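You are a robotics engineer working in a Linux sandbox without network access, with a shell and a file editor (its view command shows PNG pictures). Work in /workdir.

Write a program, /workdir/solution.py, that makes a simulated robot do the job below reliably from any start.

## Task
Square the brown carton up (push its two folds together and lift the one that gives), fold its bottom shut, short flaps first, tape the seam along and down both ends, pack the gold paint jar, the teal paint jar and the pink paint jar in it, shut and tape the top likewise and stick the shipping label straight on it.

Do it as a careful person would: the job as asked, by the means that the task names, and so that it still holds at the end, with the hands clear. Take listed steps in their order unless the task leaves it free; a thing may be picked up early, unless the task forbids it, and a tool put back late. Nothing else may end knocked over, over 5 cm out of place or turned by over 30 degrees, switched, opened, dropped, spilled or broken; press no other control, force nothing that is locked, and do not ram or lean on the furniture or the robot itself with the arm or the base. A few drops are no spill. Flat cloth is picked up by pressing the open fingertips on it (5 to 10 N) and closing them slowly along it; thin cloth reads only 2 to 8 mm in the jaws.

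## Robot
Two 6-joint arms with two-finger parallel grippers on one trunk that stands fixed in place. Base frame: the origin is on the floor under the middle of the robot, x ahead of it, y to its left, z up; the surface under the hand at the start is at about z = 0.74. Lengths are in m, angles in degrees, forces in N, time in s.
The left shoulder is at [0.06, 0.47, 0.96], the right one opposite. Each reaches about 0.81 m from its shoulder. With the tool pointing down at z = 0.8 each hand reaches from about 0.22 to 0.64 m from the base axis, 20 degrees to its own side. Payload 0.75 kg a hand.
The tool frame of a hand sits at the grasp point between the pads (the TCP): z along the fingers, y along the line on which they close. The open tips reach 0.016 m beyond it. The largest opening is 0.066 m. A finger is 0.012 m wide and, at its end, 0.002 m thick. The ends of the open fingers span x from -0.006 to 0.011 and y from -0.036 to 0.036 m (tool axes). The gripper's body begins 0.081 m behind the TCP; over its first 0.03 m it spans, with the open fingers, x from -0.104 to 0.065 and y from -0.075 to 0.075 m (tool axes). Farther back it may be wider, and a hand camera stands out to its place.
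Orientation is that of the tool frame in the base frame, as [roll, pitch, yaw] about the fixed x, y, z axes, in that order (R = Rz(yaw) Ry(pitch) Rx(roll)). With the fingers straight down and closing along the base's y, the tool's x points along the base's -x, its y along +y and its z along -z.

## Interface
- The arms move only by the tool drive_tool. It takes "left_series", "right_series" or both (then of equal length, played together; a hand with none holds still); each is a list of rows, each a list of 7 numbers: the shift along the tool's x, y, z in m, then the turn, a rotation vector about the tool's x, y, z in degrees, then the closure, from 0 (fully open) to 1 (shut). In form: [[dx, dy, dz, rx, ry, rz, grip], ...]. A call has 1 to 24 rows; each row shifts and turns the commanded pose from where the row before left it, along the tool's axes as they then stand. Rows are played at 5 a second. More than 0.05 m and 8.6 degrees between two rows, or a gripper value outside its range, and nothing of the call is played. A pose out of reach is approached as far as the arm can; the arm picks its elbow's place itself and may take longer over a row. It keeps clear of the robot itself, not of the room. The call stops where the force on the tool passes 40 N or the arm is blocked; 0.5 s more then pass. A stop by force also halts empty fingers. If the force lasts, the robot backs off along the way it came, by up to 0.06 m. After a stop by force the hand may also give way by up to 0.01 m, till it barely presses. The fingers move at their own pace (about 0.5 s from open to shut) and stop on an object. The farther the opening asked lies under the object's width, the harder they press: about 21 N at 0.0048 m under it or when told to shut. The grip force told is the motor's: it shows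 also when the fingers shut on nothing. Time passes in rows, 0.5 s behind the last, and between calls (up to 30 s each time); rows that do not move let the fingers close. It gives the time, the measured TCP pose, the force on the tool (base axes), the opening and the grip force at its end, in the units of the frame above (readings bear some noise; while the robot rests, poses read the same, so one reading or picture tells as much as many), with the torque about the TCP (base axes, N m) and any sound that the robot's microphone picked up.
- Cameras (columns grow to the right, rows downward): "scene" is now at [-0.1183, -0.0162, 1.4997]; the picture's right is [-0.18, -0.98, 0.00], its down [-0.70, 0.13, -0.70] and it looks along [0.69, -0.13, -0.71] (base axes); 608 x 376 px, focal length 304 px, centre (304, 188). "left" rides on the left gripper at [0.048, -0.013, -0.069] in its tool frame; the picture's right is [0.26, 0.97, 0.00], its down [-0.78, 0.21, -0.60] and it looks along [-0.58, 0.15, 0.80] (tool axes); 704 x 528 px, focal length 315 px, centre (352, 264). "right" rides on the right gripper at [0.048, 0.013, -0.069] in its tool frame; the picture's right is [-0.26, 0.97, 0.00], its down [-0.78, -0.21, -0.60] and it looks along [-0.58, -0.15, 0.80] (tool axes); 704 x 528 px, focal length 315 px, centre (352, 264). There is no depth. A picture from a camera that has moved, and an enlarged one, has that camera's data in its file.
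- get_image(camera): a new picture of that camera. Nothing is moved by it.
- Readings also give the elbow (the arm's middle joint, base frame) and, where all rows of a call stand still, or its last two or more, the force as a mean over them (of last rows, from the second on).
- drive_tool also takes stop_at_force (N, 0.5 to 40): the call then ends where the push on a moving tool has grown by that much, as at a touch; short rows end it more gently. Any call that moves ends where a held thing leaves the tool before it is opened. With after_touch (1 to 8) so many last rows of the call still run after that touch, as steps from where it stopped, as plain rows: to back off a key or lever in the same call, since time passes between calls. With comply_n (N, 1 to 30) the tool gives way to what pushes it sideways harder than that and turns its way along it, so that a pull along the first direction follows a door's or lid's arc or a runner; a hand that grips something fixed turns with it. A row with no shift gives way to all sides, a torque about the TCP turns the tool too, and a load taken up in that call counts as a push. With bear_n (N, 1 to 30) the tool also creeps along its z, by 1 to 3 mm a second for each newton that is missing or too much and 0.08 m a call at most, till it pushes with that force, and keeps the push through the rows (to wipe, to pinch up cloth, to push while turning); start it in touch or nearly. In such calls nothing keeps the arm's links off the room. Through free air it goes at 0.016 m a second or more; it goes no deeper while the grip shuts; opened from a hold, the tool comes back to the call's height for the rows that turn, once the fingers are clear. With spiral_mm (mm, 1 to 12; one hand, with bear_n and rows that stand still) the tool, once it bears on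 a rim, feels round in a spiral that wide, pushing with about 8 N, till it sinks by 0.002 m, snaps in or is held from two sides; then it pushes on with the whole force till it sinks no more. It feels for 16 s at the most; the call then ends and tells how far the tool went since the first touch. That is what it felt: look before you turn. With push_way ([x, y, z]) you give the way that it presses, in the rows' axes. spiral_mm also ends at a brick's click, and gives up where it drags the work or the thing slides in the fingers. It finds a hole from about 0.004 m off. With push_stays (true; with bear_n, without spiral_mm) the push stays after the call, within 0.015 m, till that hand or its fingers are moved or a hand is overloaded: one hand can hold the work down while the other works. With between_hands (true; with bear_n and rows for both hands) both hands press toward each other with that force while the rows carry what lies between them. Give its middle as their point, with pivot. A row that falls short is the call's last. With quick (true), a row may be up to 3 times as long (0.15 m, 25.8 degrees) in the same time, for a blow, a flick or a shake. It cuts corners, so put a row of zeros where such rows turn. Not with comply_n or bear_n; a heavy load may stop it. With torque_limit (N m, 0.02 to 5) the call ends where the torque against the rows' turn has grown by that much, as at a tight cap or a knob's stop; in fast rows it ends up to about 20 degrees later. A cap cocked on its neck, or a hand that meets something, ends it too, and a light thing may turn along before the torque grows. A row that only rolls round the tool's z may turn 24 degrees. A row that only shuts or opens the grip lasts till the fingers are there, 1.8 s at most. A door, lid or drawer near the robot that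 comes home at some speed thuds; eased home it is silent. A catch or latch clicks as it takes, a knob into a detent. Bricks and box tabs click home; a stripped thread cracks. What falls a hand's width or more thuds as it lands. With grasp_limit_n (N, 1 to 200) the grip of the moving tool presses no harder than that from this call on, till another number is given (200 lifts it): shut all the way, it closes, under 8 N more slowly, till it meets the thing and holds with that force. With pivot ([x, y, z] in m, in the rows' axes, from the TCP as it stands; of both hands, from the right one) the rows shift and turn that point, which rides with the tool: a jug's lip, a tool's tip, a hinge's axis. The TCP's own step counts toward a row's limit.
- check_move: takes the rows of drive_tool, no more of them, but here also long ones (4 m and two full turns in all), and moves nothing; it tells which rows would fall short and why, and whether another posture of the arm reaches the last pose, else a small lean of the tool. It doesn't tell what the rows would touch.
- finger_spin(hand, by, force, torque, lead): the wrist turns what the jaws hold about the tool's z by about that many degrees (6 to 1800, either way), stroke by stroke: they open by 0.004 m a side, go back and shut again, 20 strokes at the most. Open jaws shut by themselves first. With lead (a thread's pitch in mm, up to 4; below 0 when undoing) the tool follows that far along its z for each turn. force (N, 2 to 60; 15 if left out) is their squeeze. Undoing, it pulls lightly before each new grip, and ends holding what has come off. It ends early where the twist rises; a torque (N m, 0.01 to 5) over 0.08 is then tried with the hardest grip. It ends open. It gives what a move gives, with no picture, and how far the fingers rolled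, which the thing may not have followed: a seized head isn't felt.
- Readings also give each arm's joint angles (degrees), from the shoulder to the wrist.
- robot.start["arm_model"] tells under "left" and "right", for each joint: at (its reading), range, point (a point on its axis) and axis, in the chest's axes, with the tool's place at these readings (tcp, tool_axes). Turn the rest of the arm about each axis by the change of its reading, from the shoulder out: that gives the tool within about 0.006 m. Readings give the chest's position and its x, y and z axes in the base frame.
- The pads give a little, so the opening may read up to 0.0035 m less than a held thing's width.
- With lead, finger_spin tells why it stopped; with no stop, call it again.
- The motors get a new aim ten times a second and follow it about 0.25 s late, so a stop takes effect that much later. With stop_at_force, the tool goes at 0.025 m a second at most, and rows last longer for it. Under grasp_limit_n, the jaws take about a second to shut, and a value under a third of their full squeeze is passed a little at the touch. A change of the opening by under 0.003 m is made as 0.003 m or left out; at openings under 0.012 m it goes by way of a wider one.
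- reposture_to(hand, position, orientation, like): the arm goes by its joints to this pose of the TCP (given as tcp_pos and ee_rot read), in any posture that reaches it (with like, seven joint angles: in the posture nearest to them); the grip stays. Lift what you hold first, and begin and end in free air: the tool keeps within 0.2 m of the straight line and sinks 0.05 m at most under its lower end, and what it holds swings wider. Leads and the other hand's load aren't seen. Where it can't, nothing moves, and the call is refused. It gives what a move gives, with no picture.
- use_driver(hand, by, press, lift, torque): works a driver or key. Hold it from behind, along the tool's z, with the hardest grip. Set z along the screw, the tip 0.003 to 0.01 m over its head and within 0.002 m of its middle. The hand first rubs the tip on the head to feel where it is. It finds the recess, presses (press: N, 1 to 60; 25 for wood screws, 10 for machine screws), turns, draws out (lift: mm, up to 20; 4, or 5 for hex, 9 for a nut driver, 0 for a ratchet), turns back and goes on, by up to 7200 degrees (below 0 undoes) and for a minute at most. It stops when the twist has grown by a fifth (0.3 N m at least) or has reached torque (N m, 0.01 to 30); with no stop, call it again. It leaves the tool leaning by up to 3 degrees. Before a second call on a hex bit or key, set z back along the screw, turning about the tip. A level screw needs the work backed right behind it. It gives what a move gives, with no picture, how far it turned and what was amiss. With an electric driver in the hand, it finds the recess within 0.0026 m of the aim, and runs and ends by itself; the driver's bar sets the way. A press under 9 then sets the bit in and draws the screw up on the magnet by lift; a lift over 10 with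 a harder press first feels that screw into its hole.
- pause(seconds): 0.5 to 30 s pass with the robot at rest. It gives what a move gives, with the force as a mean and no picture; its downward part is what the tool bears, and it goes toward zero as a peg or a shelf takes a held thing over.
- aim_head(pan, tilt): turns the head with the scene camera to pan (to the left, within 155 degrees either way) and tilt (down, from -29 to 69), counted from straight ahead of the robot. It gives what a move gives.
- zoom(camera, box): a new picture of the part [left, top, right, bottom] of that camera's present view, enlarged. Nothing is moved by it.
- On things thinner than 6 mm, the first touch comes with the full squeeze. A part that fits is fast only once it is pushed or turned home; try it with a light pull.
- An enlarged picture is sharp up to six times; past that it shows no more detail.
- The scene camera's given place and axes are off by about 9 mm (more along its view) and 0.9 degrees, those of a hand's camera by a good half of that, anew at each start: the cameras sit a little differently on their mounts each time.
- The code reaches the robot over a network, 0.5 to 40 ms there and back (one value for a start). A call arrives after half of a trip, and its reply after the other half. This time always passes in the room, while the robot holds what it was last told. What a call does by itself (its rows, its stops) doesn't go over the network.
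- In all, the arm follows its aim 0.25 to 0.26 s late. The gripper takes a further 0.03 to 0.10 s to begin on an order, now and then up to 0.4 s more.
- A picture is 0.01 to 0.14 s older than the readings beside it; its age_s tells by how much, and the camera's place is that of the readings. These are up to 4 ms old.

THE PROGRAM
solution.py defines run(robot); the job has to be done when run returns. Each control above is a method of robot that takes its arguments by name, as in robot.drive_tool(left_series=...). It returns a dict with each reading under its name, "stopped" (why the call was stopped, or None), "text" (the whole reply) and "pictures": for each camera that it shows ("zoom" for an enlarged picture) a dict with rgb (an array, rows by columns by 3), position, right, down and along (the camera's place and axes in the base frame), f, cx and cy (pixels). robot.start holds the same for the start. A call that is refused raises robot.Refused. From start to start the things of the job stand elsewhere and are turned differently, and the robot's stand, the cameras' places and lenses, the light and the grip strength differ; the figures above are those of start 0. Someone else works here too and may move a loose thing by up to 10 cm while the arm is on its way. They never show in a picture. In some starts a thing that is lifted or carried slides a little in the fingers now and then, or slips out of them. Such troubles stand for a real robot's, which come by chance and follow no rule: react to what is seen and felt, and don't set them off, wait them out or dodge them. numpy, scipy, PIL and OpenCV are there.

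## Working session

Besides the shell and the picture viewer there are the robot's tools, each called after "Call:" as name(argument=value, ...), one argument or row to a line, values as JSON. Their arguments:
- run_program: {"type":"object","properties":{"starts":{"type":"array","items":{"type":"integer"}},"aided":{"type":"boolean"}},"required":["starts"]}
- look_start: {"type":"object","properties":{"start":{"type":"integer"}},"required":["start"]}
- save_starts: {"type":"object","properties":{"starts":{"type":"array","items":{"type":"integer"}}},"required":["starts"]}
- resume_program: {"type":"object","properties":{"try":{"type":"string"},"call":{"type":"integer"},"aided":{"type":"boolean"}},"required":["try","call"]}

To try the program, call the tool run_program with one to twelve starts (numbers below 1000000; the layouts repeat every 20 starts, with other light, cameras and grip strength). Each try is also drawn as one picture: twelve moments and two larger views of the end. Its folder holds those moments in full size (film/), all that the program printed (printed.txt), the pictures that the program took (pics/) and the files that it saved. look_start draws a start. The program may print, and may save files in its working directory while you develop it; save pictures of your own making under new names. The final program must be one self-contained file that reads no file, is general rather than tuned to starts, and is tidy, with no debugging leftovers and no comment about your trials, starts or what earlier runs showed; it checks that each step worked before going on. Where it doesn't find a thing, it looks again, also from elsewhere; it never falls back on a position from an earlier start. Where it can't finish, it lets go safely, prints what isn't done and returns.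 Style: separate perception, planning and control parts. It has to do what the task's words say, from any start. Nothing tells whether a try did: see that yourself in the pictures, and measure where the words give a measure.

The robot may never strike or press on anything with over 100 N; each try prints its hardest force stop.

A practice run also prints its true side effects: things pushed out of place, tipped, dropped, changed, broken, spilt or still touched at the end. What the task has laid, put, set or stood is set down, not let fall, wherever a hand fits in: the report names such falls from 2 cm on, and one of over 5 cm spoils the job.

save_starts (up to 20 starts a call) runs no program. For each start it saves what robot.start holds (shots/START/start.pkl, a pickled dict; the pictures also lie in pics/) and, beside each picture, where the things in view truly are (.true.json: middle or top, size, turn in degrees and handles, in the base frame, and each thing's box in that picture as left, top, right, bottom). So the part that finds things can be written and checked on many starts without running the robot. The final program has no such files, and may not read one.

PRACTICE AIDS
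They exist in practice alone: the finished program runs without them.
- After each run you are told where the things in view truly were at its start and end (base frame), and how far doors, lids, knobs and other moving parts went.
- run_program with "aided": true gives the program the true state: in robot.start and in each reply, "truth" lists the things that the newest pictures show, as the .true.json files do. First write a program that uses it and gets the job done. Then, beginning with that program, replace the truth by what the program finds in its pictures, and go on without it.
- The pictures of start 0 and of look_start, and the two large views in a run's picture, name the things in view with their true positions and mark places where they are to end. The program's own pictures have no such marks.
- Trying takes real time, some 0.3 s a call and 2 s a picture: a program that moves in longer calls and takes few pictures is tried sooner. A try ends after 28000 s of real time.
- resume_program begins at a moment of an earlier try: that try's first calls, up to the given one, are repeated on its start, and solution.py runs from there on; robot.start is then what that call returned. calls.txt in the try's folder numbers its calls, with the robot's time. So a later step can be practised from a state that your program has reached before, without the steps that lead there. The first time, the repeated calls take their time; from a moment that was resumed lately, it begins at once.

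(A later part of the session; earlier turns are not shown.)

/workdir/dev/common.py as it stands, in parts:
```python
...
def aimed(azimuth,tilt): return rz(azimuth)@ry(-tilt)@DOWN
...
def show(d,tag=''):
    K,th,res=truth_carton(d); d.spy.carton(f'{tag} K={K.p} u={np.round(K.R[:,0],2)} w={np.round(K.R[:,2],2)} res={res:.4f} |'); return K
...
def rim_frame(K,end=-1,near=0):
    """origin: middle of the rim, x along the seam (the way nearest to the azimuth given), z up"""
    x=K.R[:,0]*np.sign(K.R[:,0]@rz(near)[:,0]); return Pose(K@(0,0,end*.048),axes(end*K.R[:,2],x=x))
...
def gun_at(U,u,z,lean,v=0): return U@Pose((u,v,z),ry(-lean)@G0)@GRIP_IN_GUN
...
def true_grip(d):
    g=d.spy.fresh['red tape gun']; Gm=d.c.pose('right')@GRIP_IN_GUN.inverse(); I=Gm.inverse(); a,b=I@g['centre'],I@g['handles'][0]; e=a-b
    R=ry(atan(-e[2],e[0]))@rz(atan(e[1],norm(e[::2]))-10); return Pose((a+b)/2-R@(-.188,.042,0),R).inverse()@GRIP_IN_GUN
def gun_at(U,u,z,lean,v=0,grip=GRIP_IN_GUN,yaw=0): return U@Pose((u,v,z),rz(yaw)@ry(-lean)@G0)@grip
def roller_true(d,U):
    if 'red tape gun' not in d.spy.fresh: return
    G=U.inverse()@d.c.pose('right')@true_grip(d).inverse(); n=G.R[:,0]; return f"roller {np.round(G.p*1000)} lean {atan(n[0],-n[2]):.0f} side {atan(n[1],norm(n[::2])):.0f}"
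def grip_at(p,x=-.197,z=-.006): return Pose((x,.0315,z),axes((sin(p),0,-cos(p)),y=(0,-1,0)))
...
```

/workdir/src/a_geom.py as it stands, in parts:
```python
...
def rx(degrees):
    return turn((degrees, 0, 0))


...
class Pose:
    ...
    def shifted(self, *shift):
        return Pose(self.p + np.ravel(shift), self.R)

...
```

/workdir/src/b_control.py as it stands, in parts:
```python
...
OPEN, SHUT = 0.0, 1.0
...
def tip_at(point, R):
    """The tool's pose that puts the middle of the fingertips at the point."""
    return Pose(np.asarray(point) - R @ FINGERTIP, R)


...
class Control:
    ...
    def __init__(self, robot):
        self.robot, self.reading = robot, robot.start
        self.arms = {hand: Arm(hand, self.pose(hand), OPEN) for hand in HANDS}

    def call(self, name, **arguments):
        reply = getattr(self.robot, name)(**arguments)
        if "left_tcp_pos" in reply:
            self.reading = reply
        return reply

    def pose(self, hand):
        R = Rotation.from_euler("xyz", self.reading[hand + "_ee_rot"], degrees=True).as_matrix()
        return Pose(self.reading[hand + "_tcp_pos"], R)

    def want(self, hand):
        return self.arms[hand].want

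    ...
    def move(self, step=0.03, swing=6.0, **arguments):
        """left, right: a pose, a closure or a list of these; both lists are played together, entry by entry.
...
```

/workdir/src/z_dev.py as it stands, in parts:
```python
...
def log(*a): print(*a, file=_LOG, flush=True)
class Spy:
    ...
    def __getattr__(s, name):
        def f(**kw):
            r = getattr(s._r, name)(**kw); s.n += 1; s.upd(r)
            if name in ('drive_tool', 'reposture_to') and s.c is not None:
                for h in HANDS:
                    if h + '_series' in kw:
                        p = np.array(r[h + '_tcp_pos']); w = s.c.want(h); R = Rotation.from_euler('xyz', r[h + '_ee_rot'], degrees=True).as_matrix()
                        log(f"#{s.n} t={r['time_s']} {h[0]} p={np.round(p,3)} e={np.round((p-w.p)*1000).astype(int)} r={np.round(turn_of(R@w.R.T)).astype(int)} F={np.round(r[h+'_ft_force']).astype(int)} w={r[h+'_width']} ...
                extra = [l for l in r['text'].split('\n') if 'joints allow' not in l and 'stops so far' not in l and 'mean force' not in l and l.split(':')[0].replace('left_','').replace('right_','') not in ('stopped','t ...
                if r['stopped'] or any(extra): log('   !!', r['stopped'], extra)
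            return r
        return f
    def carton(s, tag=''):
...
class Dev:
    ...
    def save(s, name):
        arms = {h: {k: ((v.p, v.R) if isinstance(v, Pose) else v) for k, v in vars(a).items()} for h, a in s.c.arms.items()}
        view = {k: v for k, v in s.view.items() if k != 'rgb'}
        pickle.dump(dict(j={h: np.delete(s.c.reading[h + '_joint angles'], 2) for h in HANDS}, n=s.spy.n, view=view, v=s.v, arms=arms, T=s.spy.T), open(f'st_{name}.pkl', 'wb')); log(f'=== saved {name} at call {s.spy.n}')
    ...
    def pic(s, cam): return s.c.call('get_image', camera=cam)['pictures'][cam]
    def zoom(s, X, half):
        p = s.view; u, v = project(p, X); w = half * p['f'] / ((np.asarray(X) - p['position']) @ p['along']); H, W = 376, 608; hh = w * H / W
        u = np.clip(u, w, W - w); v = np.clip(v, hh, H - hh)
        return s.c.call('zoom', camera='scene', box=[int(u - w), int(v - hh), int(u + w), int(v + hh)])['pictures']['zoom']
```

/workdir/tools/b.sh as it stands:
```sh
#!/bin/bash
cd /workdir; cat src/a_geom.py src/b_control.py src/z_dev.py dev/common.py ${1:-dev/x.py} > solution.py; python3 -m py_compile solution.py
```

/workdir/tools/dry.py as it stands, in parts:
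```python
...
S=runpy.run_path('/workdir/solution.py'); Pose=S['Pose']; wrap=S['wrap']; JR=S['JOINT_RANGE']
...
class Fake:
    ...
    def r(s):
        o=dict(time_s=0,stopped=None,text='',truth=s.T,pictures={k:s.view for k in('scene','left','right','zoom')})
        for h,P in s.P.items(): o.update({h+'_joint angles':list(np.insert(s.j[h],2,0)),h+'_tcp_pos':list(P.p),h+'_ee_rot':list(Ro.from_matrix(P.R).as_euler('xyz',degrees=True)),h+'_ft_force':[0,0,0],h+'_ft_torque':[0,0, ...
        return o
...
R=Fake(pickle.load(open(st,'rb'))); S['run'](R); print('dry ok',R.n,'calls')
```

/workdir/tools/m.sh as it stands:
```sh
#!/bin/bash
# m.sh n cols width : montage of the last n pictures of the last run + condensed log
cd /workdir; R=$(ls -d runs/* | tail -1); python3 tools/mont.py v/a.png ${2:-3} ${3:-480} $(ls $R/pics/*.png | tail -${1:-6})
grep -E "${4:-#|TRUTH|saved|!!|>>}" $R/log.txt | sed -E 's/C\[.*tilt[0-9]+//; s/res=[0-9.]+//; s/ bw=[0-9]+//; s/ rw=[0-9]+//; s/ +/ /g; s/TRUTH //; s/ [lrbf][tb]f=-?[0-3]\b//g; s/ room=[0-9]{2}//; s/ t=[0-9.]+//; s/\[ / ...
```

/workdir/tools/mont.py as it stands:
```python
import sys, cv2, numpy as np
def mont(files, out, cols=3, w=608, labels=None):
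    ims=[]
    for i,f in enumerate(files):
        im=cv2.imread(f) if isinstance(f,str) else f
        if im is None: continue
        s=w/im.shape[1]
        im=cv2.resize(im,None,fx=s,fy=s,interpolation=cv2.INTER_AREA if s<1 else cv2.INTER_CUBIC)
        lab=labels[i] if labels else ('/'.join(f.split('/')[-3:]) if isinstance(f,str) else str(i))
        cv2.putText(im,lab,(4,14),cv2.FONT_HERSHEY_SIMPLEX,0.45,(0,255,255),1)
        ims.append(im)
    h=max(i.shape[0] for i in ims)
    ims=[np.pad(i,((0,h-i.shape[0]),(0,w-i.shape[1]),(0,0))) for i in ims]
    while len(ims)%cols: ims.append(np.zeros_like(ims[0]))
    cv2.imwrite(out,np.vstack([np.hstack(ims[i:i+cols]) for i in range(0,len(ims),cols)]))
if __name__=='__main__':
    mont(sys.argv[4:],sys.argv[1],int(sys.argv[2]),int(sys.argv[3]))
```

```bash
cd /workdir && cat > dev/x.py <<'E'
def run(robot):
    d=Dev(robot,'/workdir/runs/064_start10/st_gun.pkl'); c=d.c
    K=show(d,'start'); U=rim_frame(K,near=-45); g=true_grip(d) if robot.start['text'] else grip_at(49)
    def to(*pts,step=.005,z=None):
        c.move(right=[gun_at(U,*p,grip=g) for p in pts],step=step,swing=3); log('   >>',pts[-1],roller_true(d,U))
        if z is not None: d.zoom(U@(z,0,.0),.14); show(d)
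    to((.14,-.03,-20),step=.02); to((.128,-.03,-20),(.100,-.03,-20)); to((.102,.0,-20),(.112,.022,-20)); to((.10,.028,-18),(.085,.010,-12),step=.004); to((.04,.008,0),z=.08)
    RS=U.R@rx(-33)@aimed(0,15); S=lambda z,u=-.01:tip_at(U@(u,.055,z),RS)
    L=c.want('left'); c.move(left=[L.shifted(0,0,.02),L.shifted(0,0,.04),SHUT,S(.035,-.03),S(.02)],step=.01); show(d,'left up')
    c.move(left=S(-.014),step=.006); show(d,'left down')
    to((0,.008,15),(-.05,.008,35),(-.1,.008,52),step=.008,z=-.04); d.save('topend')
    to((-.115,.008,55),(-.118,.002,55),(-.108,-.006,55),step=.003); to((-.105,-.04,55),z=-.08); d.save('down')
    for l,u in ((45,-.11),(35,-.115),(25,-.12),(15,-.125)): to((u,-.045,l))
    d.zoom(U@(-.08,0,.0),.14)
    to((-.16,-.055,15),z=-.08); to((-.18,.03,25),step=.01,z=-.08); d.save('taped')
E
tools/b.sh && python3 tools/dry.py
```

```text
dry ok 23 calls
```

Call:
resume_program(
  try="064_start10",
  call=193,
  aided=true,
)

```text
start 10: the program ran to its end; ended at 458 s after 23 calls; force stops 0; side effects: order carton back bottom is still touched; order gun is still touched; picture: runs/065_start10/film.png
truly, at the start (base frame, m): brown carton middle [0.402, 0.021, 0.742], turned -88.0 degrees; gold paint jar middle [0.402, 0.213, 0.772], turned -104.0 degrees; brown carton inside top [0.36, 0.02, 0.818], turned -88.0 degrees; teal paint jar middle [0.441, 0.288, 0.772], turned -21.0 degrees; pink paint jar middle [0.544, 0.166, 0.772], turned 41.0 degrees; shipping label middle [0.601, 0.278, 0.815], turned -87.0 degrees; brown carton back bottom flap middle [0.32, -0.131, 0.751], turned to 0.0 degrees (shut 90.0, open 0.0); brown carton back wall middle [0.406, -0.129, 0.751], turned to 178.0 degrees (shut 90.0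, open 0.0); brown carton front bottom flap middle [0.316, 0.019, 0.742], turned to 0.0 degrees (shut 90.0, open 0.0); brown carton left bottom flap middle [0.319, 0.054, 0.748], turned to 0.0 degrees (shut 90.0, open 0.0); brown carton left wall middle [0.401, 0.056, 0.748], turned to 2.0 degrees (shut 90.0, open 0.0); brown carton back top flap middle [0.492, -0.127, 0.751], turned to 0.0 degrees (shut 90.0, open 0.0); brown carton front top flap middle [0.488, 0.023, 0.742], turned to 0.0 degrees (shut 90.0, open 0.0); brown carton left top flap middle [0.484, 0.058, 0.748], turned to 0.0 degrees (shut 90.0, open 0.0); purple t-shirt middle [0.449, 0.453, 0.761], its own corners (two of the hem, then the upper outer ends) [[0.406, 0.445, 0.745], [0.392, 0.472, 0.742], [0.435, 0.408, 0.741], [0.392, 0.527, 0.741]], the middle of its top edge [0.488, 0.442, 0.746], 27% lying open; label feeder middle [0.627, 0.279, 0.777], turned -87.0 degrees
truly, at the end (base frame, m): brown carton middle [0.347, -0.19, 0.864], turned -35.0 degrees; gold paint jar middle [0.337, 0.337, 0.772], turned -93.0 degrees; brown carton inside top [0.391, -0.127, 0.906], turned -35.0 degrees; teal paint jar middle [0.502, 0.326, 0.772], turned -21.0 degrees; pink paint jar middle [0.554, 0.181, 0.772], turned 31.0 degrees; shipping label middle [0.601, 0.278, 0.815], turned -87.0 degrees; brown carton back bottom flap middle [0.408, -0.092, 0.912], turned to 90.3 degrees (shut 90.0, open 0.0); brown carton back wall middle [0.431, -0.061, 0.864], turned to 87.6 degrees (shut 90.0, open 0.0); brown carton left bottom flap middle [0.33, -0.082, 0.908], turned to 90.0 degrees (shut 90.0, open 0.0); red tape gun middle [0.21, -0.001, 1.086], turned -33.0 degrees; brown carton front bottom flap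 middle [0.364, -0.165, 0.935], turned to 53.3 degrees (shut 90.0, open 0.0); brown carton right bottom flap middle [0.448, -0.17, 0.908], turned to 90.0 degrees (shut 90.0, open 0.0); brown carton left wall middle [0.298, -0.061, 0.864], turned to 92.4 degrees (shut 90.0, open 0.0); brown carton right wall middle [0.48, -0.19, 0.864], turned to 92.4 degrees (shut 90.0, open 0.0); brown carton left top flap middle [0.298, -0.061, 0.781], turned to 0.9 degrees (shut 90.0, open 0.0); brown carton front top flap middle [0.348, -0.188, 0.778], turned to 3.1 degrees (shut 90.0, open 0.0)
truly, parts that move: brown carton back bottom flap turns from 90 (shut) to 0 (open) degrees: 0 at the start, -1.4 to 90.3 on the way, 90.3 at the end; brown carton back wall turns from 90 (shut) to 0 (open) degrees: 178 at the start, 87.6 to 178 on the way, 87.6 at the end; brown carton front bottom flap turns from 90 (shut) to 0 (open) degrees: 0 at the start, -2.8 to 90.3 on the way, 53.3 at the end; brown carton left bottom flap turns from 90 (shut) to 0 (open) degrees: 0 at the start, 0 to 96.4 on the way, 90 at the end; brown carton left wall turns from 90 (shut) to 0 (open) degrees: 2 at the start, 2 to 92.4 on the way, 92.4 at the end; brown carton back top flap turns from 90 (shut) to 0 (open) degrees: 0 at the start, -3.3 to 3.6 on the way, -3 at the end; brown carton front top flap turns from 90 (shut) to 0 (open) degrees: 0 at the start, -2 to 6.1 on the way, 3.1 at the end; brown carton left top flap turns from 90 (shut) to 0 (open) degrees: 0 at the start, 0 to 1 on the way, 0.9 at the end
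```

```bash
cd /workdir && tools/m.sh 6 3 480
```

```text
 start K=[0.3824 -0.1186 0.864 ] u=[-0.81 0.58 -0. ] w=[0. 0. -1.] | bbf=88 fbf=90 ftf=5 lbf=90 rbf=90
#194 r p=[0.586 -0.252 1.062] e=[1 -1 0] r=[-1 0 0] F=[-4 1 -2] w=0.022 g=21
 >> (0.14, -0.03, -20) roller [144. -5. -34.] lean -19 side -1
#195 r p=[0.557 -0.236 1.063] e=[5 -7 1] r=[-1 -2 0] F=[22 0 1] w=0.0225 g=22
 >> (0.1, -0.03, -20) roller [127. -4. -41.] lean -14 side 0
#196 r p=[0.562 -0.237 1.114] e=[0 -2 0] r=[-1 -1 0] F=[-18 -3 -12] w=0.0225 g=22
 >> (0.112, 0.022, -20) roller [128. -4. 12.] lean -15 side -1
#197 r p=[0.518 -0.205 1.122] e=[-1 0 8] r=[1 -1 0] F=[16 4 4] w=0.022 g=21
 >> (0.085, 0.01, -12) roller [87. -1. 15.] lean -11 side 0
#198 r p=[0.448 -0.156 1.13 ] e=[0 -2 7] r=[1 -1 0] F=[12 5 4] w=0.0217 g=21
 >> (0.04, 0.008, 0) roller [40. 1. 15.] lean 1 side 1
 K=[0.3826 -0.1182 0.864 ] u=[-0.81 0.58 0. ] w=[0. 0. -1.] | bbf=89 fbf=90 ftf=5 lbf=90 rbf=90
#200 l p=[0.409 -0.059 0.944] e=[-1 1 -1] r=[0 0 0] F=[-12 14 -2] w=0.0 g=17
 !! None ['heard: rip']
 left up K=[0.384 -0.117 0.864] u=[-0.81 0.58 0. ] w=[-0. -0. -1.] | bbf=88 fbf=89 lbf=90 rbf=90
#201 l p=[0.409 -0.064 0.935] e=[-1 -4 23] r=[-2 -1 0] F=[2 -2 20] w=0.0 g=17
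 left down K=[0.3827 -0.1214 0.864 ] u=[-0.81 0.58 0. ] w=[-0. 0. -1.] | bbf=90 fbf=88 ftf=6 lbf=90 rbf=90
#202 r p=[0.302 -0.051 1.119] e=[3 -4 7] r=[0 0 0] F=[-2 -13 -6] w=0.0232 g=22
 !! None ['heard: rip']
#203 r p=[0.192 0.028 1.075] e=[-1 -1 3] r=[1 1 0] F=[3 -13 -5] w=0.0225 g=22
 >> (-0.1, 0.008, 52) roller [-101. -7. 20.] lean 55 side -1
 K=[0.3828 -0.1217 0.864 ] u=[-0.81 0.58 -0. ] w=[0. 0. -1.] | bbf=90 fbf=85 lbf=90 lw=87 rbf=90
=== saved topend at call 204
#205 r p=[0.178 0.038 1.049] e=[-3 0 -2] r=[1 1 0] F=[-3 16 -3] w=0.022 g=21
 >> (-0.108, -0.006, 55) roller [-134. -13. -21.] lean 49 side -3
#206 r p=[0.18 0.036 1.017] e=[-3 0 0] r=[2 2 -1] F=[0 3 0] w=0.022 g=21
 >> (-0.105, -0.04, 55) roller [-131. -13. -54.] lean 49 side -2
 K=[0.383 -0.1216 0.864 ] u=[-0.81 0.58 0. ] w=[0. 0. -1.] | bbf=90 fbf=53 lbf=90 lw=87 rbf=90
=== saved down at call 207
#208 r p=[0.198 0.023 1.035] e=[-3 0 -1] r=[1 1 0] F=[-2 15 -3] w=0.022 g=21
 >> (-0.11, -0.045, 45) roller [-137. -12. -56.] lean 40 side -2
#209 r p=[0.213 0.01 1.057] e=[-9 2 3] r=[2 2 0] F=[-3 17 -1] w=0.022 g=21
 >> (-0.115, -0.045, 35) roller [-152. -10. -51.] lean 29 side -1
#210 r p=[0.236 -0.006 1.07 ] e=[-9 3 4] r=[2 1 0] F=[-3 16 -1] w=0.022 g=21
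 >> (-0.12, -0.045, 25) roller [-160. -4. -47.] lean 18 side 0
#211 r p=[0.261 -0.023 1.079] e=[-10 4 6] r=[2 2 0] F=[-1 16 2] w=0.0225 g=22
 >> (-0.125, -0.045, 15) roller [-174. 1. -41.] lean 6 side 2
#213 r p=[0.24 -0.007 1.064] e=[-2 -1 1] r=[1 1 0] F=[-1 -12 -8] w=0.0225 g=22
 >> (-0.16, -0.055, 15) roller [-194. -2. -56.] lean 8 side 1
 K=[0.3887 -0.1255 0.864 ] u=[-0.82 0.58 0. ] w=[-0. -0. -1.] | bbf=90 fbf=53 lbf=90 lw=92 rbf=90
#215 r p=[0.194 0.025 1.142] e=[-3 -1 1] r=[1 1 0] F=[1 -15 -12] w=0.0225 g=22
 >> (-0.18, 0.03, 25) roller [-216. -2. 24.] lean 17 side 1
 K=[0.389 -0.1255 0.864 ] u=[-0.82 0.58 -0. ] w=[0. 0. -1.] | bbf=90 fbf=53 lbf=90 lw=92 rbf=90
=== saved taped at call 216
```

View /workdir/v/a.png

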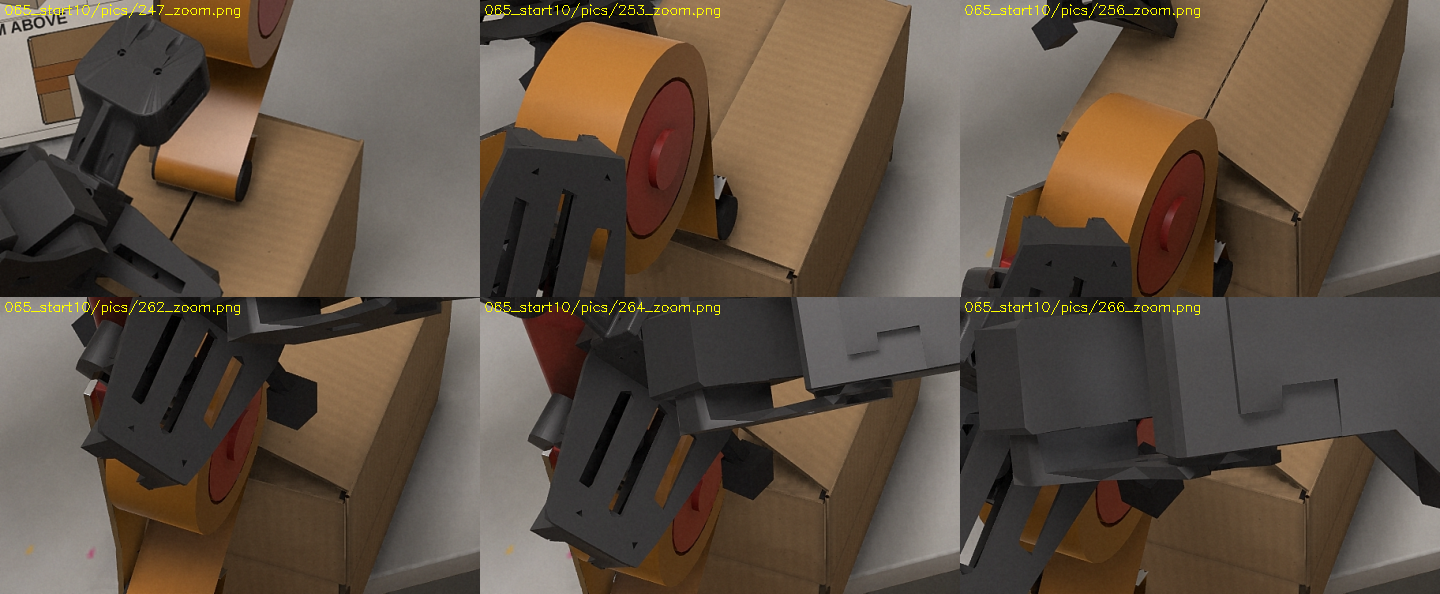

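```bash
cd /workdir && for r in 055 058 059 060 061 062 063; do echo "== $r"; grep -E "#|!!|>>" runs/${r}_start10/log.txt | sed -E 's/ room=[0-9]+//; s/ t=[0-9.]+//; s/ +/ /g; s/ p=\[[^]]*\]//; s/ r=\[[^]]*\]//; s/ g=[0-9]+//' | cut -c1-110 | head -22; done
```

```text
== 055
#188 r e=[0 1 1] F=[13 5 -5] w=0.0217
#190 r e=[ 0 -1 1] F=[11 4 -3] w=0.0217
#191 r e=[ 0 -2 0] F=[12 4 -3] w=0.0217
#192 r e=[ 3 -5 1] F=[14 1 -5] w=0.0217
#193 r e=[ 5 -6 1] F=[13 2 -5] w=0.022
#195 r e=[ 1 -4 -1] F=[ 2 -1 -11] w=0.0222
#196 r e=[ 1 -4 -1] F=[ 1 -1 -12] w=0.0222
#197 r e=[ 3 -6 0] F=[ 4 -2 -9] w=0.0222
#199 r e=[-1 -2 7] F=[9 4 2] w=0.022
 !! None ['heard: rip']
#201 r e=[-1 -2 6] F=[10 5 2] w=0.0217
== 058
 >> TRY 0.118 -20
#192 r e=[-1 0 0] F=[-12 -3 -8] w=0.0217
 >> roller [140. -0. -50.] lean -20 side -0
#193 r e=[ 3 -4 -1] F=[15 2 -1] w=0.0217
 >> roller [128. 0. -54.] lean -18 side -0
#194 r e=[-1 1 1] F=[-14 -1 -8] w=0.0217
 >> TRY 0.11 -20
#195 r e=[ 0 1 -1] F=[15 4 -3] w=0.0217
 >> roller [141. 4. -52.] lean -20 side 0
#196 r e=[ 4 -6 0] F=[16 0 -2] w=0.0217
 >> roller [127. 4. -55.] lean -17 side 1
#197 r e=[0 1 0] F=[-15 -2 -7] w=0.0217
 >> TRY 0.102 -20
#198 r e=[ 0 0 -2] F=[16 3 -2] w=0.0217
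 >> roller [145. 1. -55.] lean -18 side -0
#199 r e=[ 4 -7 -2] F=[17 2 -2] w=0.0222
 >> roller [128. 3. -61.] lean -14 side 1
#200 r e=[0 1 1] F=[-15 -2 -8] w=0.022
 >> TRY 0.094 -20
#201 r e=[0 1 0] F=[14 3 -2] w=0.022
 >> roller [147. 8. -55.] lean -18 side 2
#202 r e=[ 4 -7 -2] F=[16 0 -3] w=0.023
== 059
 >> TRY 0.105 -38 -0.045
#192 r e=[1 0 1] F=[-15 0 -6] w=0.0217
#193 r e=[ 7 -9 1] F=[17 -2 -4] w=0.0222
 >> roller [128. 1. -57.] lean -33 side 1
#194 r e=[ 4 -7 0] F=[ 1 -2 -11] w=0.0225
 >> roller [128. 0. -49.] lean -32 side 1
#195 r e=[1 0 3] F=[-17 1 -8] w=0.0225
 >> TRY 0.105 -20 -0.045
#196 r e=[0 1 0] F=[15 3 -1] w=0.022
#197 r e=[ 5 -7 -1] F=[16 0 -2] w=0.0225
 !! None ['heard: rip']
 >> roller [127. -2. -53.] lean -16 side -0
#198 r e=[ 3 -5 -3] F=[ 2 -3 -13] w=0.0227
 >> roller [128. -4. -45.] lean -15 side -1
#199 r e=[-2 1 1] F=[-16 -2 -9] w=0.0225
#201 r e=[-2 0 0] F=[-13 -2 -11] w=0.0225
== 060
 >> shear 2.5999999999999943
 >> TRY 0.108 -20 -0.06 -7
#192 r e=[-1 0 -1] F=[ -2 0 -10] w=0.0217
#193 r e=[ 5 -6 -1] F=[15 1 -2] w=0.022
 >> roller [128. 1. -68.] lean -16 side 3 [0.307, 0.125, 0.058]
#194 r e=[ 0 1 -1] F=[-13 -1 -7] w=0.022
 >> TRY 0.108 -20 -0.06 7
#196 r e=[ 0 0 -1] F=[-14 -4 -7] w=0.022
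#197 r e=[ 5 -6 0] F=[18 2 -2] w=0.0225
 >> roller [129. 1. -68.] lean -16 side -2 [0.307, 0.125, 0.058]
#198 r e=[0 0 1] F=[-16 -2 -7] w=0.022
 >> TRY 0.122 -30 -0.03 -5
#200 r e=[0 0 0] F=[16 3 -2] w=0.022
#201 r e=[ 1 -3 1] F=[17 2 -2] w=0.022
 >> roller [127. -1. -31.] lean -29 side 2 [0.307, 0.125, 0.058]
#202 r e=[-1 0 2] F=[-16 -1 -8] w=0.022
 >> TRY 0.117 -30 -0.03 -5
#204 r e=[0 1 2] F=[15 1 -2] w=0.022
#205 r e=[ 3 -5 0] F=[17 0 -3] w=0.022
 >> roller [128. 0. -33.] lean -28 side 3 [0.307, 0.125, 0.058]
#206 r e=[0 0 2] F=[-16 0 -9] w=0.022
 >> TRY 0.112 -30 -0.03 -5
== 061
#192 r e=[1 0 2] F=[-16 0 -6] w=0.0217
 >> (0.14, -0.036, -38) roller [142. 0. -38.] lean -38 side -0
#193 r e=[ 6 -9 2] F=[18 -2 -3] w=0.0227
 >> (0.098, -0.036, -38) roller [127. 0. -55.] lean -31 side 0
#194 r e=[ 3 -7 0] F=[ 4 -3 -9] w=0.0232
 >> (0.098, 0.01, -36) roller [127. -2. -14.] lean -28 side -0
#195 r e=[ 2 -4 -1] F=[16 2 -2] w=0.0232
 >> (0.1, 0.01, -28) roller [127. 0. -8.] lean -20 side -0
#196 r e=[ 6 -8 -8] F=[13 0 -4] w=0.0262
 !! None ['heard: rip']
#197 r e=[ 3 -5 -2] F=[ 1 -8 -4] w=0.0275
 >> (0.04, 0.008, 0) roller [114. -6. 11.] lean 19 side -2
#199 l e=[-1 0 0] F=[-13 10 -2] w=0.0
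#200 l e=[-1 -3 25] F=[-1 5 25] w=0.0
#201 r e=[ -9 3 -18] F=[ -3 -18 -9] w=0.0217
 !! None ['heard: snap']
#202 r e=[ -5 -21 -35] F=[ 1 -11 -4] w=0.0217 room=-99
 >> (-0.1, 0.008, 52) roller [-121. -113. -2.] lean 52 side -29
#204 r e=[ -5 -28 -38] F=[-2 4 2] w=0.0217 room=-99
 >> (-0.108, -0.006, 55) roller [-126. -117. -23.] lean 54 side -28
#205 r e=[ -4 -21 -32] F=[ 0 -20 -3] w=0.0217 room=-99
 >> (-0.105, -0.04, 55) roller [-134. -123. -45.] lean 55 side -33
== 062
#192 r e=[-3 4 -3] F=[-14 -5 -13] w=0.0217
#193 r e=[-4 4 -4] F=[-17 -9 -17] w=0.0217
 >> roller [115. -2. 58.] lean 4 side 2
#197 r e=[-5 4 -6] F=[ 7 3 -3] w=0.0217
 >> roller [114. 3. 60.] lean -16 side 20
== 063
 >> TRY -58 -0.058 0
#192 r e=[ 3 -1 4] F=[-16 1 -2] w=0.0217
#193 r e=[ 4 -2 3] F=[19 -1 -8] w=0.0217
#194 r e=[ 6 -8 2] F=[19 -4 -7] w=0.0217
 >> 0.115 roller [127. 2. -61.] lean -56 side 1
#195 r e=[ 10 -14 4] F=[20 -7 -8] w=0.022
 >> 0.105 roller [127. 2. -67.] lean -54 side 1
#196 r e=[ 10 -13 4] F=[20 -6 -7] w=0.0235
 >> 0.095 roller [124. 5. -83.] lean -49 side 2
#197 r e=[ 3 -1 4] F=[-18 2 -2] w=0.0232
 >> TRY -58 -0.022 0
#198 r e=[ 2 -2 3] F=[19 -1 -6] w=0.0232
#199 r e=[ 2 -1 5] F=[-12 2 -2] w=0.0232
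#200 r e=[ 3 -3 2] F=[18 -2 -7] w=0.0232
 >> 0.12 roller [125. 3. -24.] lean -57 side 1
#201 r e=[ 5 -7 4] F=[20 -4 -6] w=0.0232
 !! None ['heard: rip']
 >> 0.115 roller [125. 2. -24.] lean -57 side 1
```

```bash
cd /workdir && ls runs/055_start10/pics runs/061_start10/pics runs/056_start10/pics | grep png | tr '\n' ' '; python3 tools/mont.py v/a.png 3 480 $(ls runs/055_start10/pics/*zoom.png | tail -3) $(ls runs/061_start10/pics/*zoom.png | head -3)
```

```text
237_left.png 239_zoom.png 244_zoom.png 248_zoom.png 250_zoom.png 253_zoom.png 254_left.png 238_left.png 243_zoom.png 248_zoom.png 242_left.png 249_zoom.png 255_zoom.png 258_zoom.png 264_zoom.png 266_zoom.png 268_zoom.png 
```

View /workdir/v/a.png

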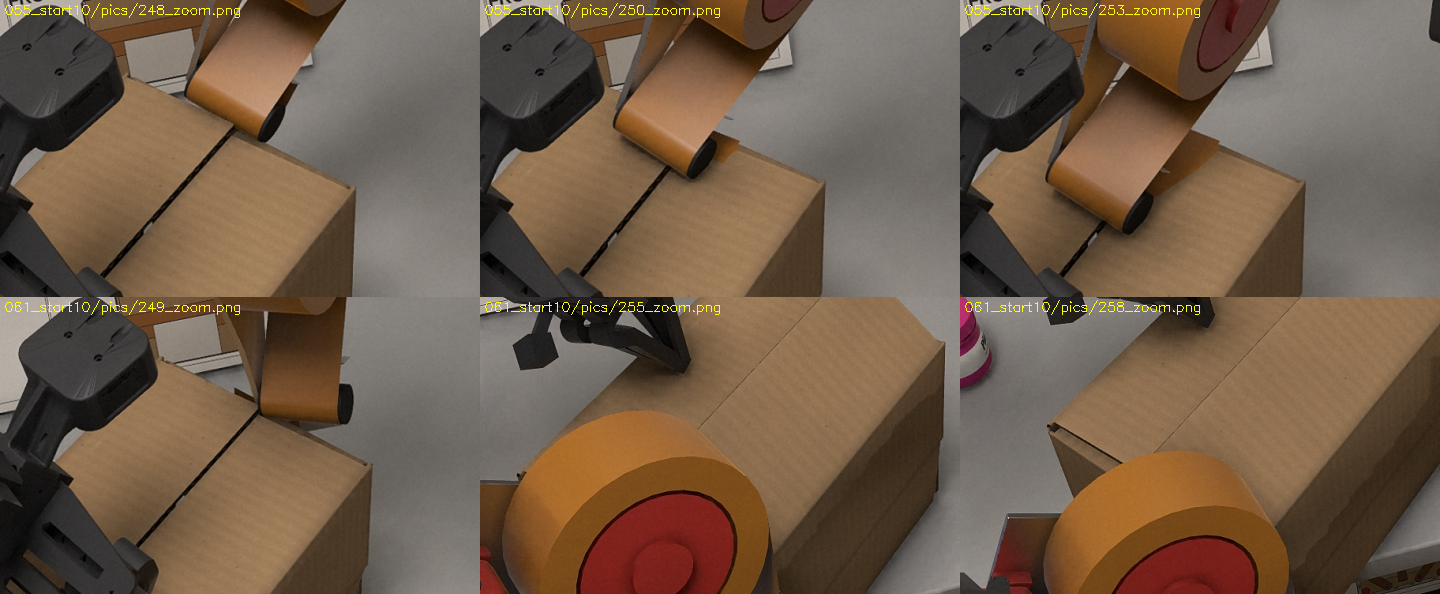

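```bash
cd /workdir && python3 - <<'E'
s=open('src/z_dev.py').read()
s=s.replace("            return r\n        return f","            elif 'heard' in r.get('text',''): log(f'   !! ({name} #{s.n})',[l for l in r['text'].split('\\n') if 'heard' in l])\n            return r\n        return f")
open('src/z_dev.py','w').write(s)
E
cat > dev/x.py <<'E'
def run(robot):
    d=Dev(robot,'/workdir/runs/064_start10/st_gun.pkl'); c=d.c
    K=show(d,'start'); U=rim_frame(K,near=-45); g=true_grip(d) if robot.start['text'] else grip_at(49)
    def to(*pts,step=.005,z=None):
        c.move(right=[gun_at(U,*p,grip=g) for p in pts],step=step,swing=3); log('   >>',pts[-1],roller_true(d,U))
        if z is not None: d.zoom(U@(z,0,.02),.09)
    to((.15,.04,-10),(.095,.03,-5),step=.02)
    for z in (.016,.012,.008,.004,0,-.004):
        to((.095,z,-5)); r=c.call('pause',seconds=2)
    to((.04,-.002,0),z=.07)
    to((.04,.05,0),z=.07); d.pic('left')
    to((.04,.05,-15),z=.07); to((.04,.05,-30),z=.07);  to((.035,.05,-45),z=.07)
E
tools/b.sh && python3 tools/dry.py
```

```text
dry ok 24 calls
```

Call:
resume_program(
  try="064_start10",
  call=193,
  aided=true,
)

```text
start 10: the program ran to its end; ended at 446 s after 24 calls; force stops 0; side effects: order carton front bottom is still touched; order gun is still touched; picture: runs/066_start10/film.png
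truly, at the start (base frame, m): brown carton middle [0.402, 0.021, 0.742], turned -88.0 degrees; gold paint jar middle [0.402, 0.213, 0.772], turned -104.0 degrees; brown carton inside top [0.36, 0.02, 0.818], turned -88.0 degrees; teal paint jar middle [0.441, 0.288, 0.772], turned -21.0 degrees; pink paint jar middle [0.544, 0.166, 0.772], turned 41.0 degrees; shipping label middle [0.601, 0.278, 0.815], turned -87.0 degrees; brown carton back bottom flap middle [0.32, -0.131, 0.751], turned to 0.0 degrees (shut 90.0, open 0.0); brown carton back wall middle [0.406, -0.129, 0.751], turned to 178.0 degrees (shut 90.0, open 0.0); brown carton front bottom flap middle [0.316, 0.019, 0.742], turned to 0.0 degrees (shut 90.0, open 0.0); brown carton left bottom flap middle [0.319, 0.054, 0.748], turned to 0.0 degrees (shut 90.0, open 0.0); brown carton left wall middle [0.401, 0.056, 0.748], turned to 2.0 degrees (shut 90.0, open 0.0); brown carton back top flap middle [0.492, -0.127, 0.751], turned to 0.0 degrees (shut 90.0, open 0.0); brown carton front top flap middle [0.488, 0.023, 0.742], turned to 0.0 degrees (shut 90.0, open 0.0); brown carton left top flap middle [0.484, 0.058, 0.748], turned to 0.0 degrees (shut 90.0, open 0.0); purple t-shirt middle [0.449, 0.453, 0.761], its own corners (two of the hem, then the upper outer ends) [[0.406, 0.445, 0.745], [0.392, 0.472, 0.742], [0.435, 0.408, 0.741], [0.392, 0.527, 0.741]], the middle of its top edge [0.488, 0.442, 0.746], 27% lying open; label feeder middle [0.627, 0.279, 0.777], turned -87.0 degrees
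truly, at the end (base frame, m): brown carton middle [0.336, -0.18, 0.864], turned -36.0 degrees; gold paint jar middle [0.337, 0.337, 0.772], turned -93.0 degrees; brown carton inside top [0.381, -0.117, 0.906], turned -36.0 degrees; teal paint jar middle [0.502, 0.326, 0.772], turned -21.0 degrees; pink paint jar middle [0.554, 0.181, 0.772], turned 31.0 degrees; shipping label middle [0.601, 0.278, 0.815], turned -87.0 degrees; brown carton left bottom flap middle [0.322, -0.077, 0.908], turned to 90.0 degrees (shut 90.0, open 0.0); brown carton front bottom flap middle [0.358, -0.149, 0.912], turned to 90.3 degrees (shut 90.0, open 0.0); brown carton back bottom flap middle [0.407, -0.089, 0.912], turned to 90.2 degrees (shut 90.0, open 0.0); red tape gun middle [0.52, -0.219, 1.022], turned 146.0 degrees; brown carton left wall middle [0.292, -0.054, 0.864], turned to 88.0 degrees (shut 90.0, open 0.0); brown carton back wall middle [0.429, -0.058, 0.864], turned to 92.0 degrees (shut 90.0, open 0.0); brown carton right bottom flap middle [0.443, -0.161, 0.908], turned to 90.0 degrees (shut 90.0, open 0.0); brown carton left top flap middle [0.292, -0.054, 0.781], turned to 0.9 degrees (shut 90.0, open 0.0); brown carton front top flap middle [0.338, -0.177, 0.778], turned to 4.5 degrees (shut 90.0, open 0.0); brown carton right wall middle [0.474, -0.184, 0.864], turned to 88.0 degrees (shut 90.0, open 0.0)
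truly, parts that move: brown carton back bottom flap turns from 90 (shut) to 0 (open) degrees: 0 at the start, 0 to 90.3 on the way, 90.2 at the end; brown carton back wall turns from 90 (shut) to 0 (open) degrees: 178 at the start, 92 to 178 on the way, 92 at the end; brown carton front bottom flap turns from 90 (shut) to 0 (open) degrees: 0 at the start, 0 to 90.3 on the way, 90.3 at the end; brown carton left bottom flap turns from 90 (shut) to 0 (open) degrees: 0 at the start, 0 to 90.1 on the way, 90 at the end; brown carton left wall turns from 90 (shut) to 0 (open) degrees: 2 at the start, 2 to 88 on the way, 88 at the end; brown carton back top flap turns from 90 (shut) to 0 (open) degrees: 0 at the start, 0 to 0 on the way, 0 at the end; brown carton front top flap turns from 90 (shut) to 0 (open) degrees: 0 at the start, 0 to 5 on the way, 4.5 at the end; brown carton left top flap turns from 90 (shut) to 0 (open) degrees: 0 at the start, 0 to 1 on the way, 0.9 at the end
```

```bash
cd /workdir && tools/m.sh 6 3 480
```

```text
 start K=[0.3825 -0.1185 0.864 ] u=[-0.81 0.58 -0. ] w=[0. 0. -1.] | bbf=88 fbf=90 ftf=5 lbf=90 lw=88 rbf=90
#194 r p=[0.508 -0.198 1.144] e=[1 -1 2] r=[0 0 0] F=[16 6 4] w=0.022 g=21
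 >> (0.095, 0.03, -5) roller [96. -1. 32.] lean -5 side -0
#195 r p=[0.507 -0.197 1.13 ] e=[-1 0 2] r=[0 0 0] F=[16 6 3] w=0.022 g=21
 >> (0.095, 0.016, -5) roller [95. -1. 19.] lean -5 side -0
#197 r p=[0.506 -0.197 1.128] e=[-1 0 3] r=[0 0 0] F=[15 5 3] w=0.022 g=21
 >> (0.095, 0.012, -5) roller [96. -0. 16.] lean -4 side 0
#199 r p=[0.506 -0.196 1.127] e=[-2 1 7] r=[0 0 0] F=[15 5 3] w=0.022 g=21
 >> (0.095, 0.008, -5) roller [93. -1. 16.] lean -5 side -0
#201 r p=[0.505 -0.196 1.125] e=[-2 1 9] r=[1 -1 0] F=[13 4 5] w=0.022 g=21
 >> (0.095, 0.004, -5) roller [93. 2. 14.] lean -5 side 1
#203 r p=[0.505 -0.195 1.125] e=[-2 2 13] r=[1 -1 0] F=[14 4 7] w=0.022 g=22
 !! None ['heard: rip']
 >> (0.095, 0, -5) roller [91. 0. 13.] lean -5 side 0
#205 r p=[0.504 -0.195 1.124] e=[-3 2 16] r=[1 -1 0] F=[14 5 7] w=0.022 g=22
 !! None ['heard: rip']
 >> (0.095, -0.004, -5) roller [89. 2. 13.] lean -6 side 1
#207 r p=[0.447 -0.155 1.126] e=[-1 0 12] r=[1 -1 0] F=[11 6 7] w=0.022 g=22
 !! None ['heard: rip, rip']
 >> (0.04, -0.002, 0) roller [34. -4. 13.] lean -1 side -1
#209 r p=[0.445 -0.153 1.168] e=[-3 1 2] r=[0 0 0] F=[-11 -7 -13] w=0.022 g=21
 >> (0.04, 0.05, 0) roller [30. -9. 55.] lean -2 side -2
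#212 r p=[0.488 -0.184 1.151] e=[-2 0 1] r=[0 0 0] F=[-14 -4 -13] w=0.022 g=22
 >> (0.04, 0.05, -15) roller [37. -8. 52.] lean -15 side -2
#214 r p=[0.526 -0.211 1.123] e=[-1 0 1] r=[-1 -1 0] F=[-17 -2 -11] w=0.022 g=21
 >> (0.04, 0.05, -30) roller [39. -5. 48.] lean -30 side -1
#216 r p=[0.553 -0.23 1.083] e=[0 0 1] r=[-1 -1 0] F=[-18 -1 -9] w=0.022 g=21
 >> (0.035, 0.05, -45) roller [37. -3. 42.] lean -44 side -1
```

View /workdir/v/a.png

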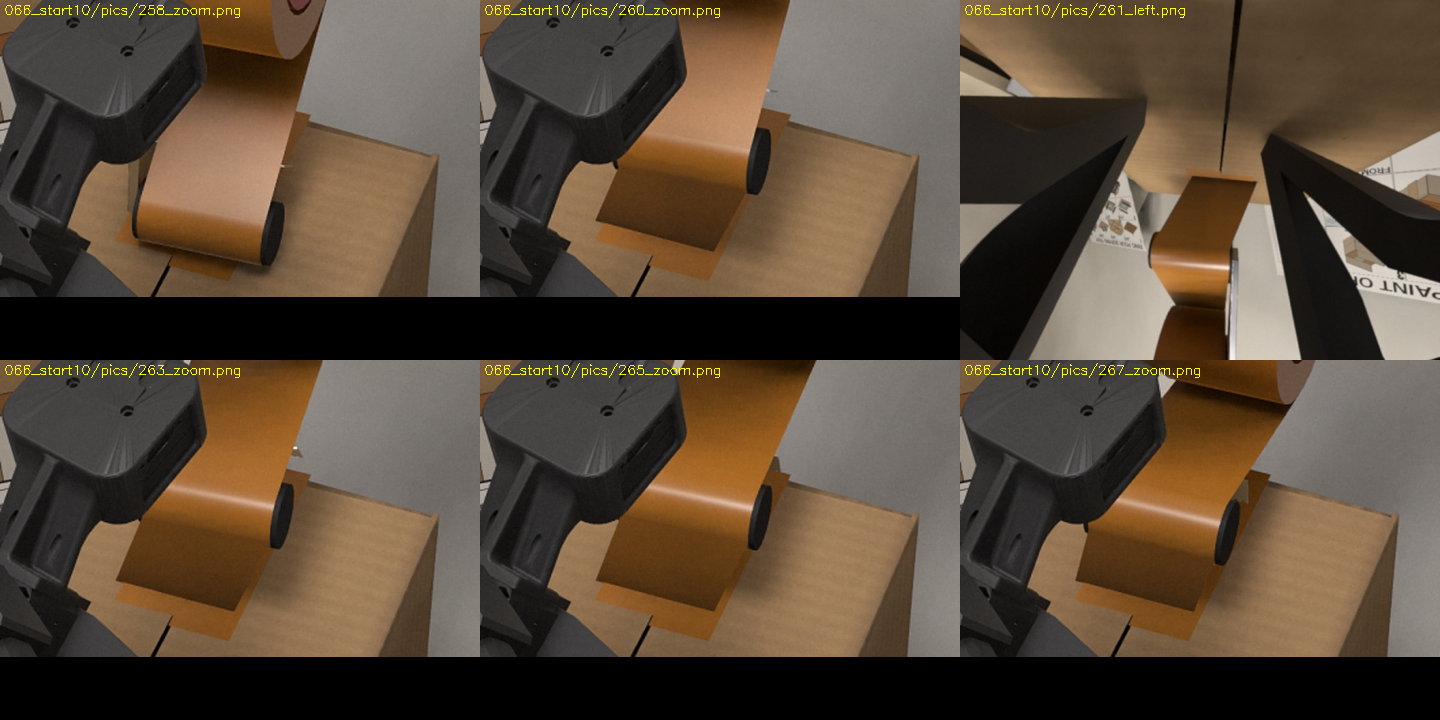

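```bash
cd /workdir
python3 - <<'E'
s=open('src/b_control.py').read()
s=s.replace("""        self.robot, self.reading = robot, robot.start
""","""        self.robot, self.reading, self.sounds = robot, robot.start, []
""").replace("""            self.reading = reply
        return reply
""","""            self.reading = reply
        for line in reply["text"].splitlines():
            if line.startswith("heard:"):
                self.sounds += line[6:].replace(",", " ").split()
        return reply
""")
open('src/b_control.py','w').write(s)
E
cat > dev/x.py <<'E'
def run(robot):
    d=Dev(robot,'/workdir/runs/064_start10/st_gun.pkl'); c=d.c
    K=show(d,'start'); U=rim_frame(K,near=-45); g=true_grip(d) if robot.start['text'] else grip_at(49)
    def to(*pts,step=.005,z=None):
        n=c.sounds.count('rip'); c.move(right=[gun_at(U,*p,grip=g) for p in pts],step=step,swing=3); log('   >>',np.round(pts[-1],3),roller_true(d,U))
        if z is not None: d.zoom(U@(z,0,.0),.12)
        return c.sounds.count('rip')-n
    to((.14,-.022,-45),step=.02)
    for u in (.116,.110,.104,.098,.092):
        if to((u,-.022,-45)): break
    to((.124,-.02,-45),(.128,.02,-40),(.115,.03,-30),(.098,.02,-20)); to((.095,-.004,-15),step=.004); to((.045,-.004,0),z=.08)
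    RS=U.R@rx(-33)@aimed(0,15); S=lambda z,u=-.01:tip_at(U@(u,.055,z),RS)
    L=c.want('left'); c.move(left=[L.shifted(0,0,.02),L.shifted(0,0,.04),SHUT,S(.035,-.03),S(.02)],step=.01); show(d,'left up')
    c.move(left=S(-.010),step=.006); show(d,'left down')
    to((0,-.004,15),step=.008); to((-.045,-.004,30),step=.008); to((-.085,-.004,45),step=.008,z=-.04); show(d); d.save('topend')
    for p in ((-.098,-.004,55),(-.104,-.006,55),(-.106,-.011,55),(-.106,-.016,55),(-.104,-.021,55)): to(p)
    d.zoom(U@(-.08,0,.0),.14); show(d); d.pic('left')
E
tools/b.sh && python3 tools/dry.py
```

```text
dry ok 24 calls
```

Call:
resume_program(
  try="064_start10",
  call=193,
  aided=true,
)

```text
start 10: the program ran to its end; ended at 452 s after 22 calls; force stops 0; side effects: order carton back bottom is still touched; order gun is still touched; order gun does not stay where it was left; picture: runs/067_start10/film.png
truly, at the start (base frame, m): brown carton middle [0.402, 0.021, 0.742], turned -88.0 degrees; gold paint jar middle [0.402, 0.213, 0.772], turned -104.0 degrees; brown carton inside top [0.36, 0.02, 0.818], turned -88.0 degrees; teal paint jar middle [0.441, 0.288, 0.772], turned -21.0 degrees; pink paint jar middle [0.544, 0.166, 0.772], turned 41.0 degrees; shipping label middle [0.601, 0.278, 0.815], turned -87.0 degrees; brown carton back bottom flap middle [0.32, -0.131, 0.751], turned to 0.0 degrees (shut 90.0, open 0.0); brown carton back wall middle [0.406, -0.129, 0.751], turned to 178.0 degrees (shut 90.0, open 0.0); brown carton front bottom flap middle [0.316, 0.019, 0.742], turned to 0.0 degrees (shut 90.0, open 0.0); brown carton left bottom flap middle [0.319, 0.054, 0.748], turned to 0.0 degrees (shut 90.0, open 0.0);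 brown carton left wall middle [0.401, 0.056, 0.748], turned to 2.0 degrees (shut 90.0, open 0.0); brown carton back top flap middle [0.492, -0.127, 0.751], turned to 0.0 degrees (shut 90.0, open 0.0); brown carton front top flap middle [0.488, 0.023, 0.742], turned to 0.0 degrees (shut 90.0, open 0.0); brown carton left top flap middle [0.484, 0.058, 0.748], turned to 0.0 degrees (shut 90.0, open 0.0); purple t-shirt middle [0.449, 0.453, 0.761], its own corners (two of the hem, then the upper outer ends) [[0.406, 0.445, 0.745], [0.392, 0.472, 0.742], [0.435, 0.408, 0.741], [0.392, 0.527, 0.741]], the middle of its top edge [0.488, 0.442, 0.746], 27% lying open; label feeder middle [0.627, 0.279, 0.777], turned -87.0 degrees
truly, at the end (base frame, m): brown carton middle [0.326, -0.175, 0.864], turned -35.0 degrees; gold paint jar middle [0.337, 0.337, 0.772], turned -93.0 degrees; brown carton inside top [0.371, -0.112, 0.906], turned -35.0 degrees; teal paint jar middle [0.502, 0.326, 0.772], turned -21.0 degrees; pink paint jar middle [0.554, 0.181, 0.772], turned 31.0 degrees; shipping label middle [0.601, 0.278, 0.815], turned -87.0 degrees; brown carton back bottom flap middle [0.399, -0.085, 0.912], turned to 90.3 degrees (shut 90.0, open 0.0); brown carton back wall middle [0.421, -0.053, 0.864], turned to 92.6 degrees (shut 90.0, open 0.0); red tape gun middle [0.193, -0.014, 1.017], turned -68.0 degrees; brown carton front bottom flap middle [0.348, -0.144, 0.912], turned to 90.2 degrees (shut 90.0, open 0.0); brown carton left bottom flap middle [0.313, -0.073, 0.908], turned to 90.0 degrees (shut 90.0, open 0.0); brown carton left wall middle [0.282, -0.049, 0.864], turned to 87.4 degrees (shut 90.0, open 0.0); brown carton left top flap middle [0.283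, -0.049, 0.781], turned to 0.9 degrees (shut 90.0, open 0.0); brown carton right top flap middle [0.465, -0.18, 0.781], turned to -1.1 degrees (shut 90.0, open 0.0); brown carton front top flap middle [0.328, -0.172, 0.778], turned to 4.5 degrees (shut 90.0, open 0.0); carton leaflet middle [0.744, -0.025, 0.873], turned -89.0 degrees
truly, parts that move: brown carton back bottom flap turns from 90 (shut) to 0 (open) degrees: 0 at the start, 0 to 90.3 on the way, 90.3 at the end; brown carton back wall turns from 90 (shut) to 0 (open) degrees: 178 at the start, 91.9 to 178 on the way, 92.6 at the end; brown carton front bottom flap turns from 90 (shut) to 0 (open) degrees: 0 at the start, 0 to 90.3 on the way, 90.2 at the end; brown carton left bottom flap turns from 90 (shut) to 0 (open) degrees: 0 at the start, 0 to 90.1 on the way, 90 at the end; brown carton left wall turns from 90 (shut) to 0 (open) degrees: 2 at the start, 2 to 88.1 on the way, 87.4 at the end; brown carton back top flap turns from 90 (shut) to 0 (open) degrees: 0 at the start, 0 to 0 on the way, 0 at the end; brown carton front top flap turns from 90 (shut) to 0 (open) degrees: 0 at the start, 0 to 5 on the way, 4.5 at the end; brown carton left top flap turns from 90 (shut) to 0 (open) degrees: 0 at the start, 0 to 1 on the way, 0.9 at the end
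```

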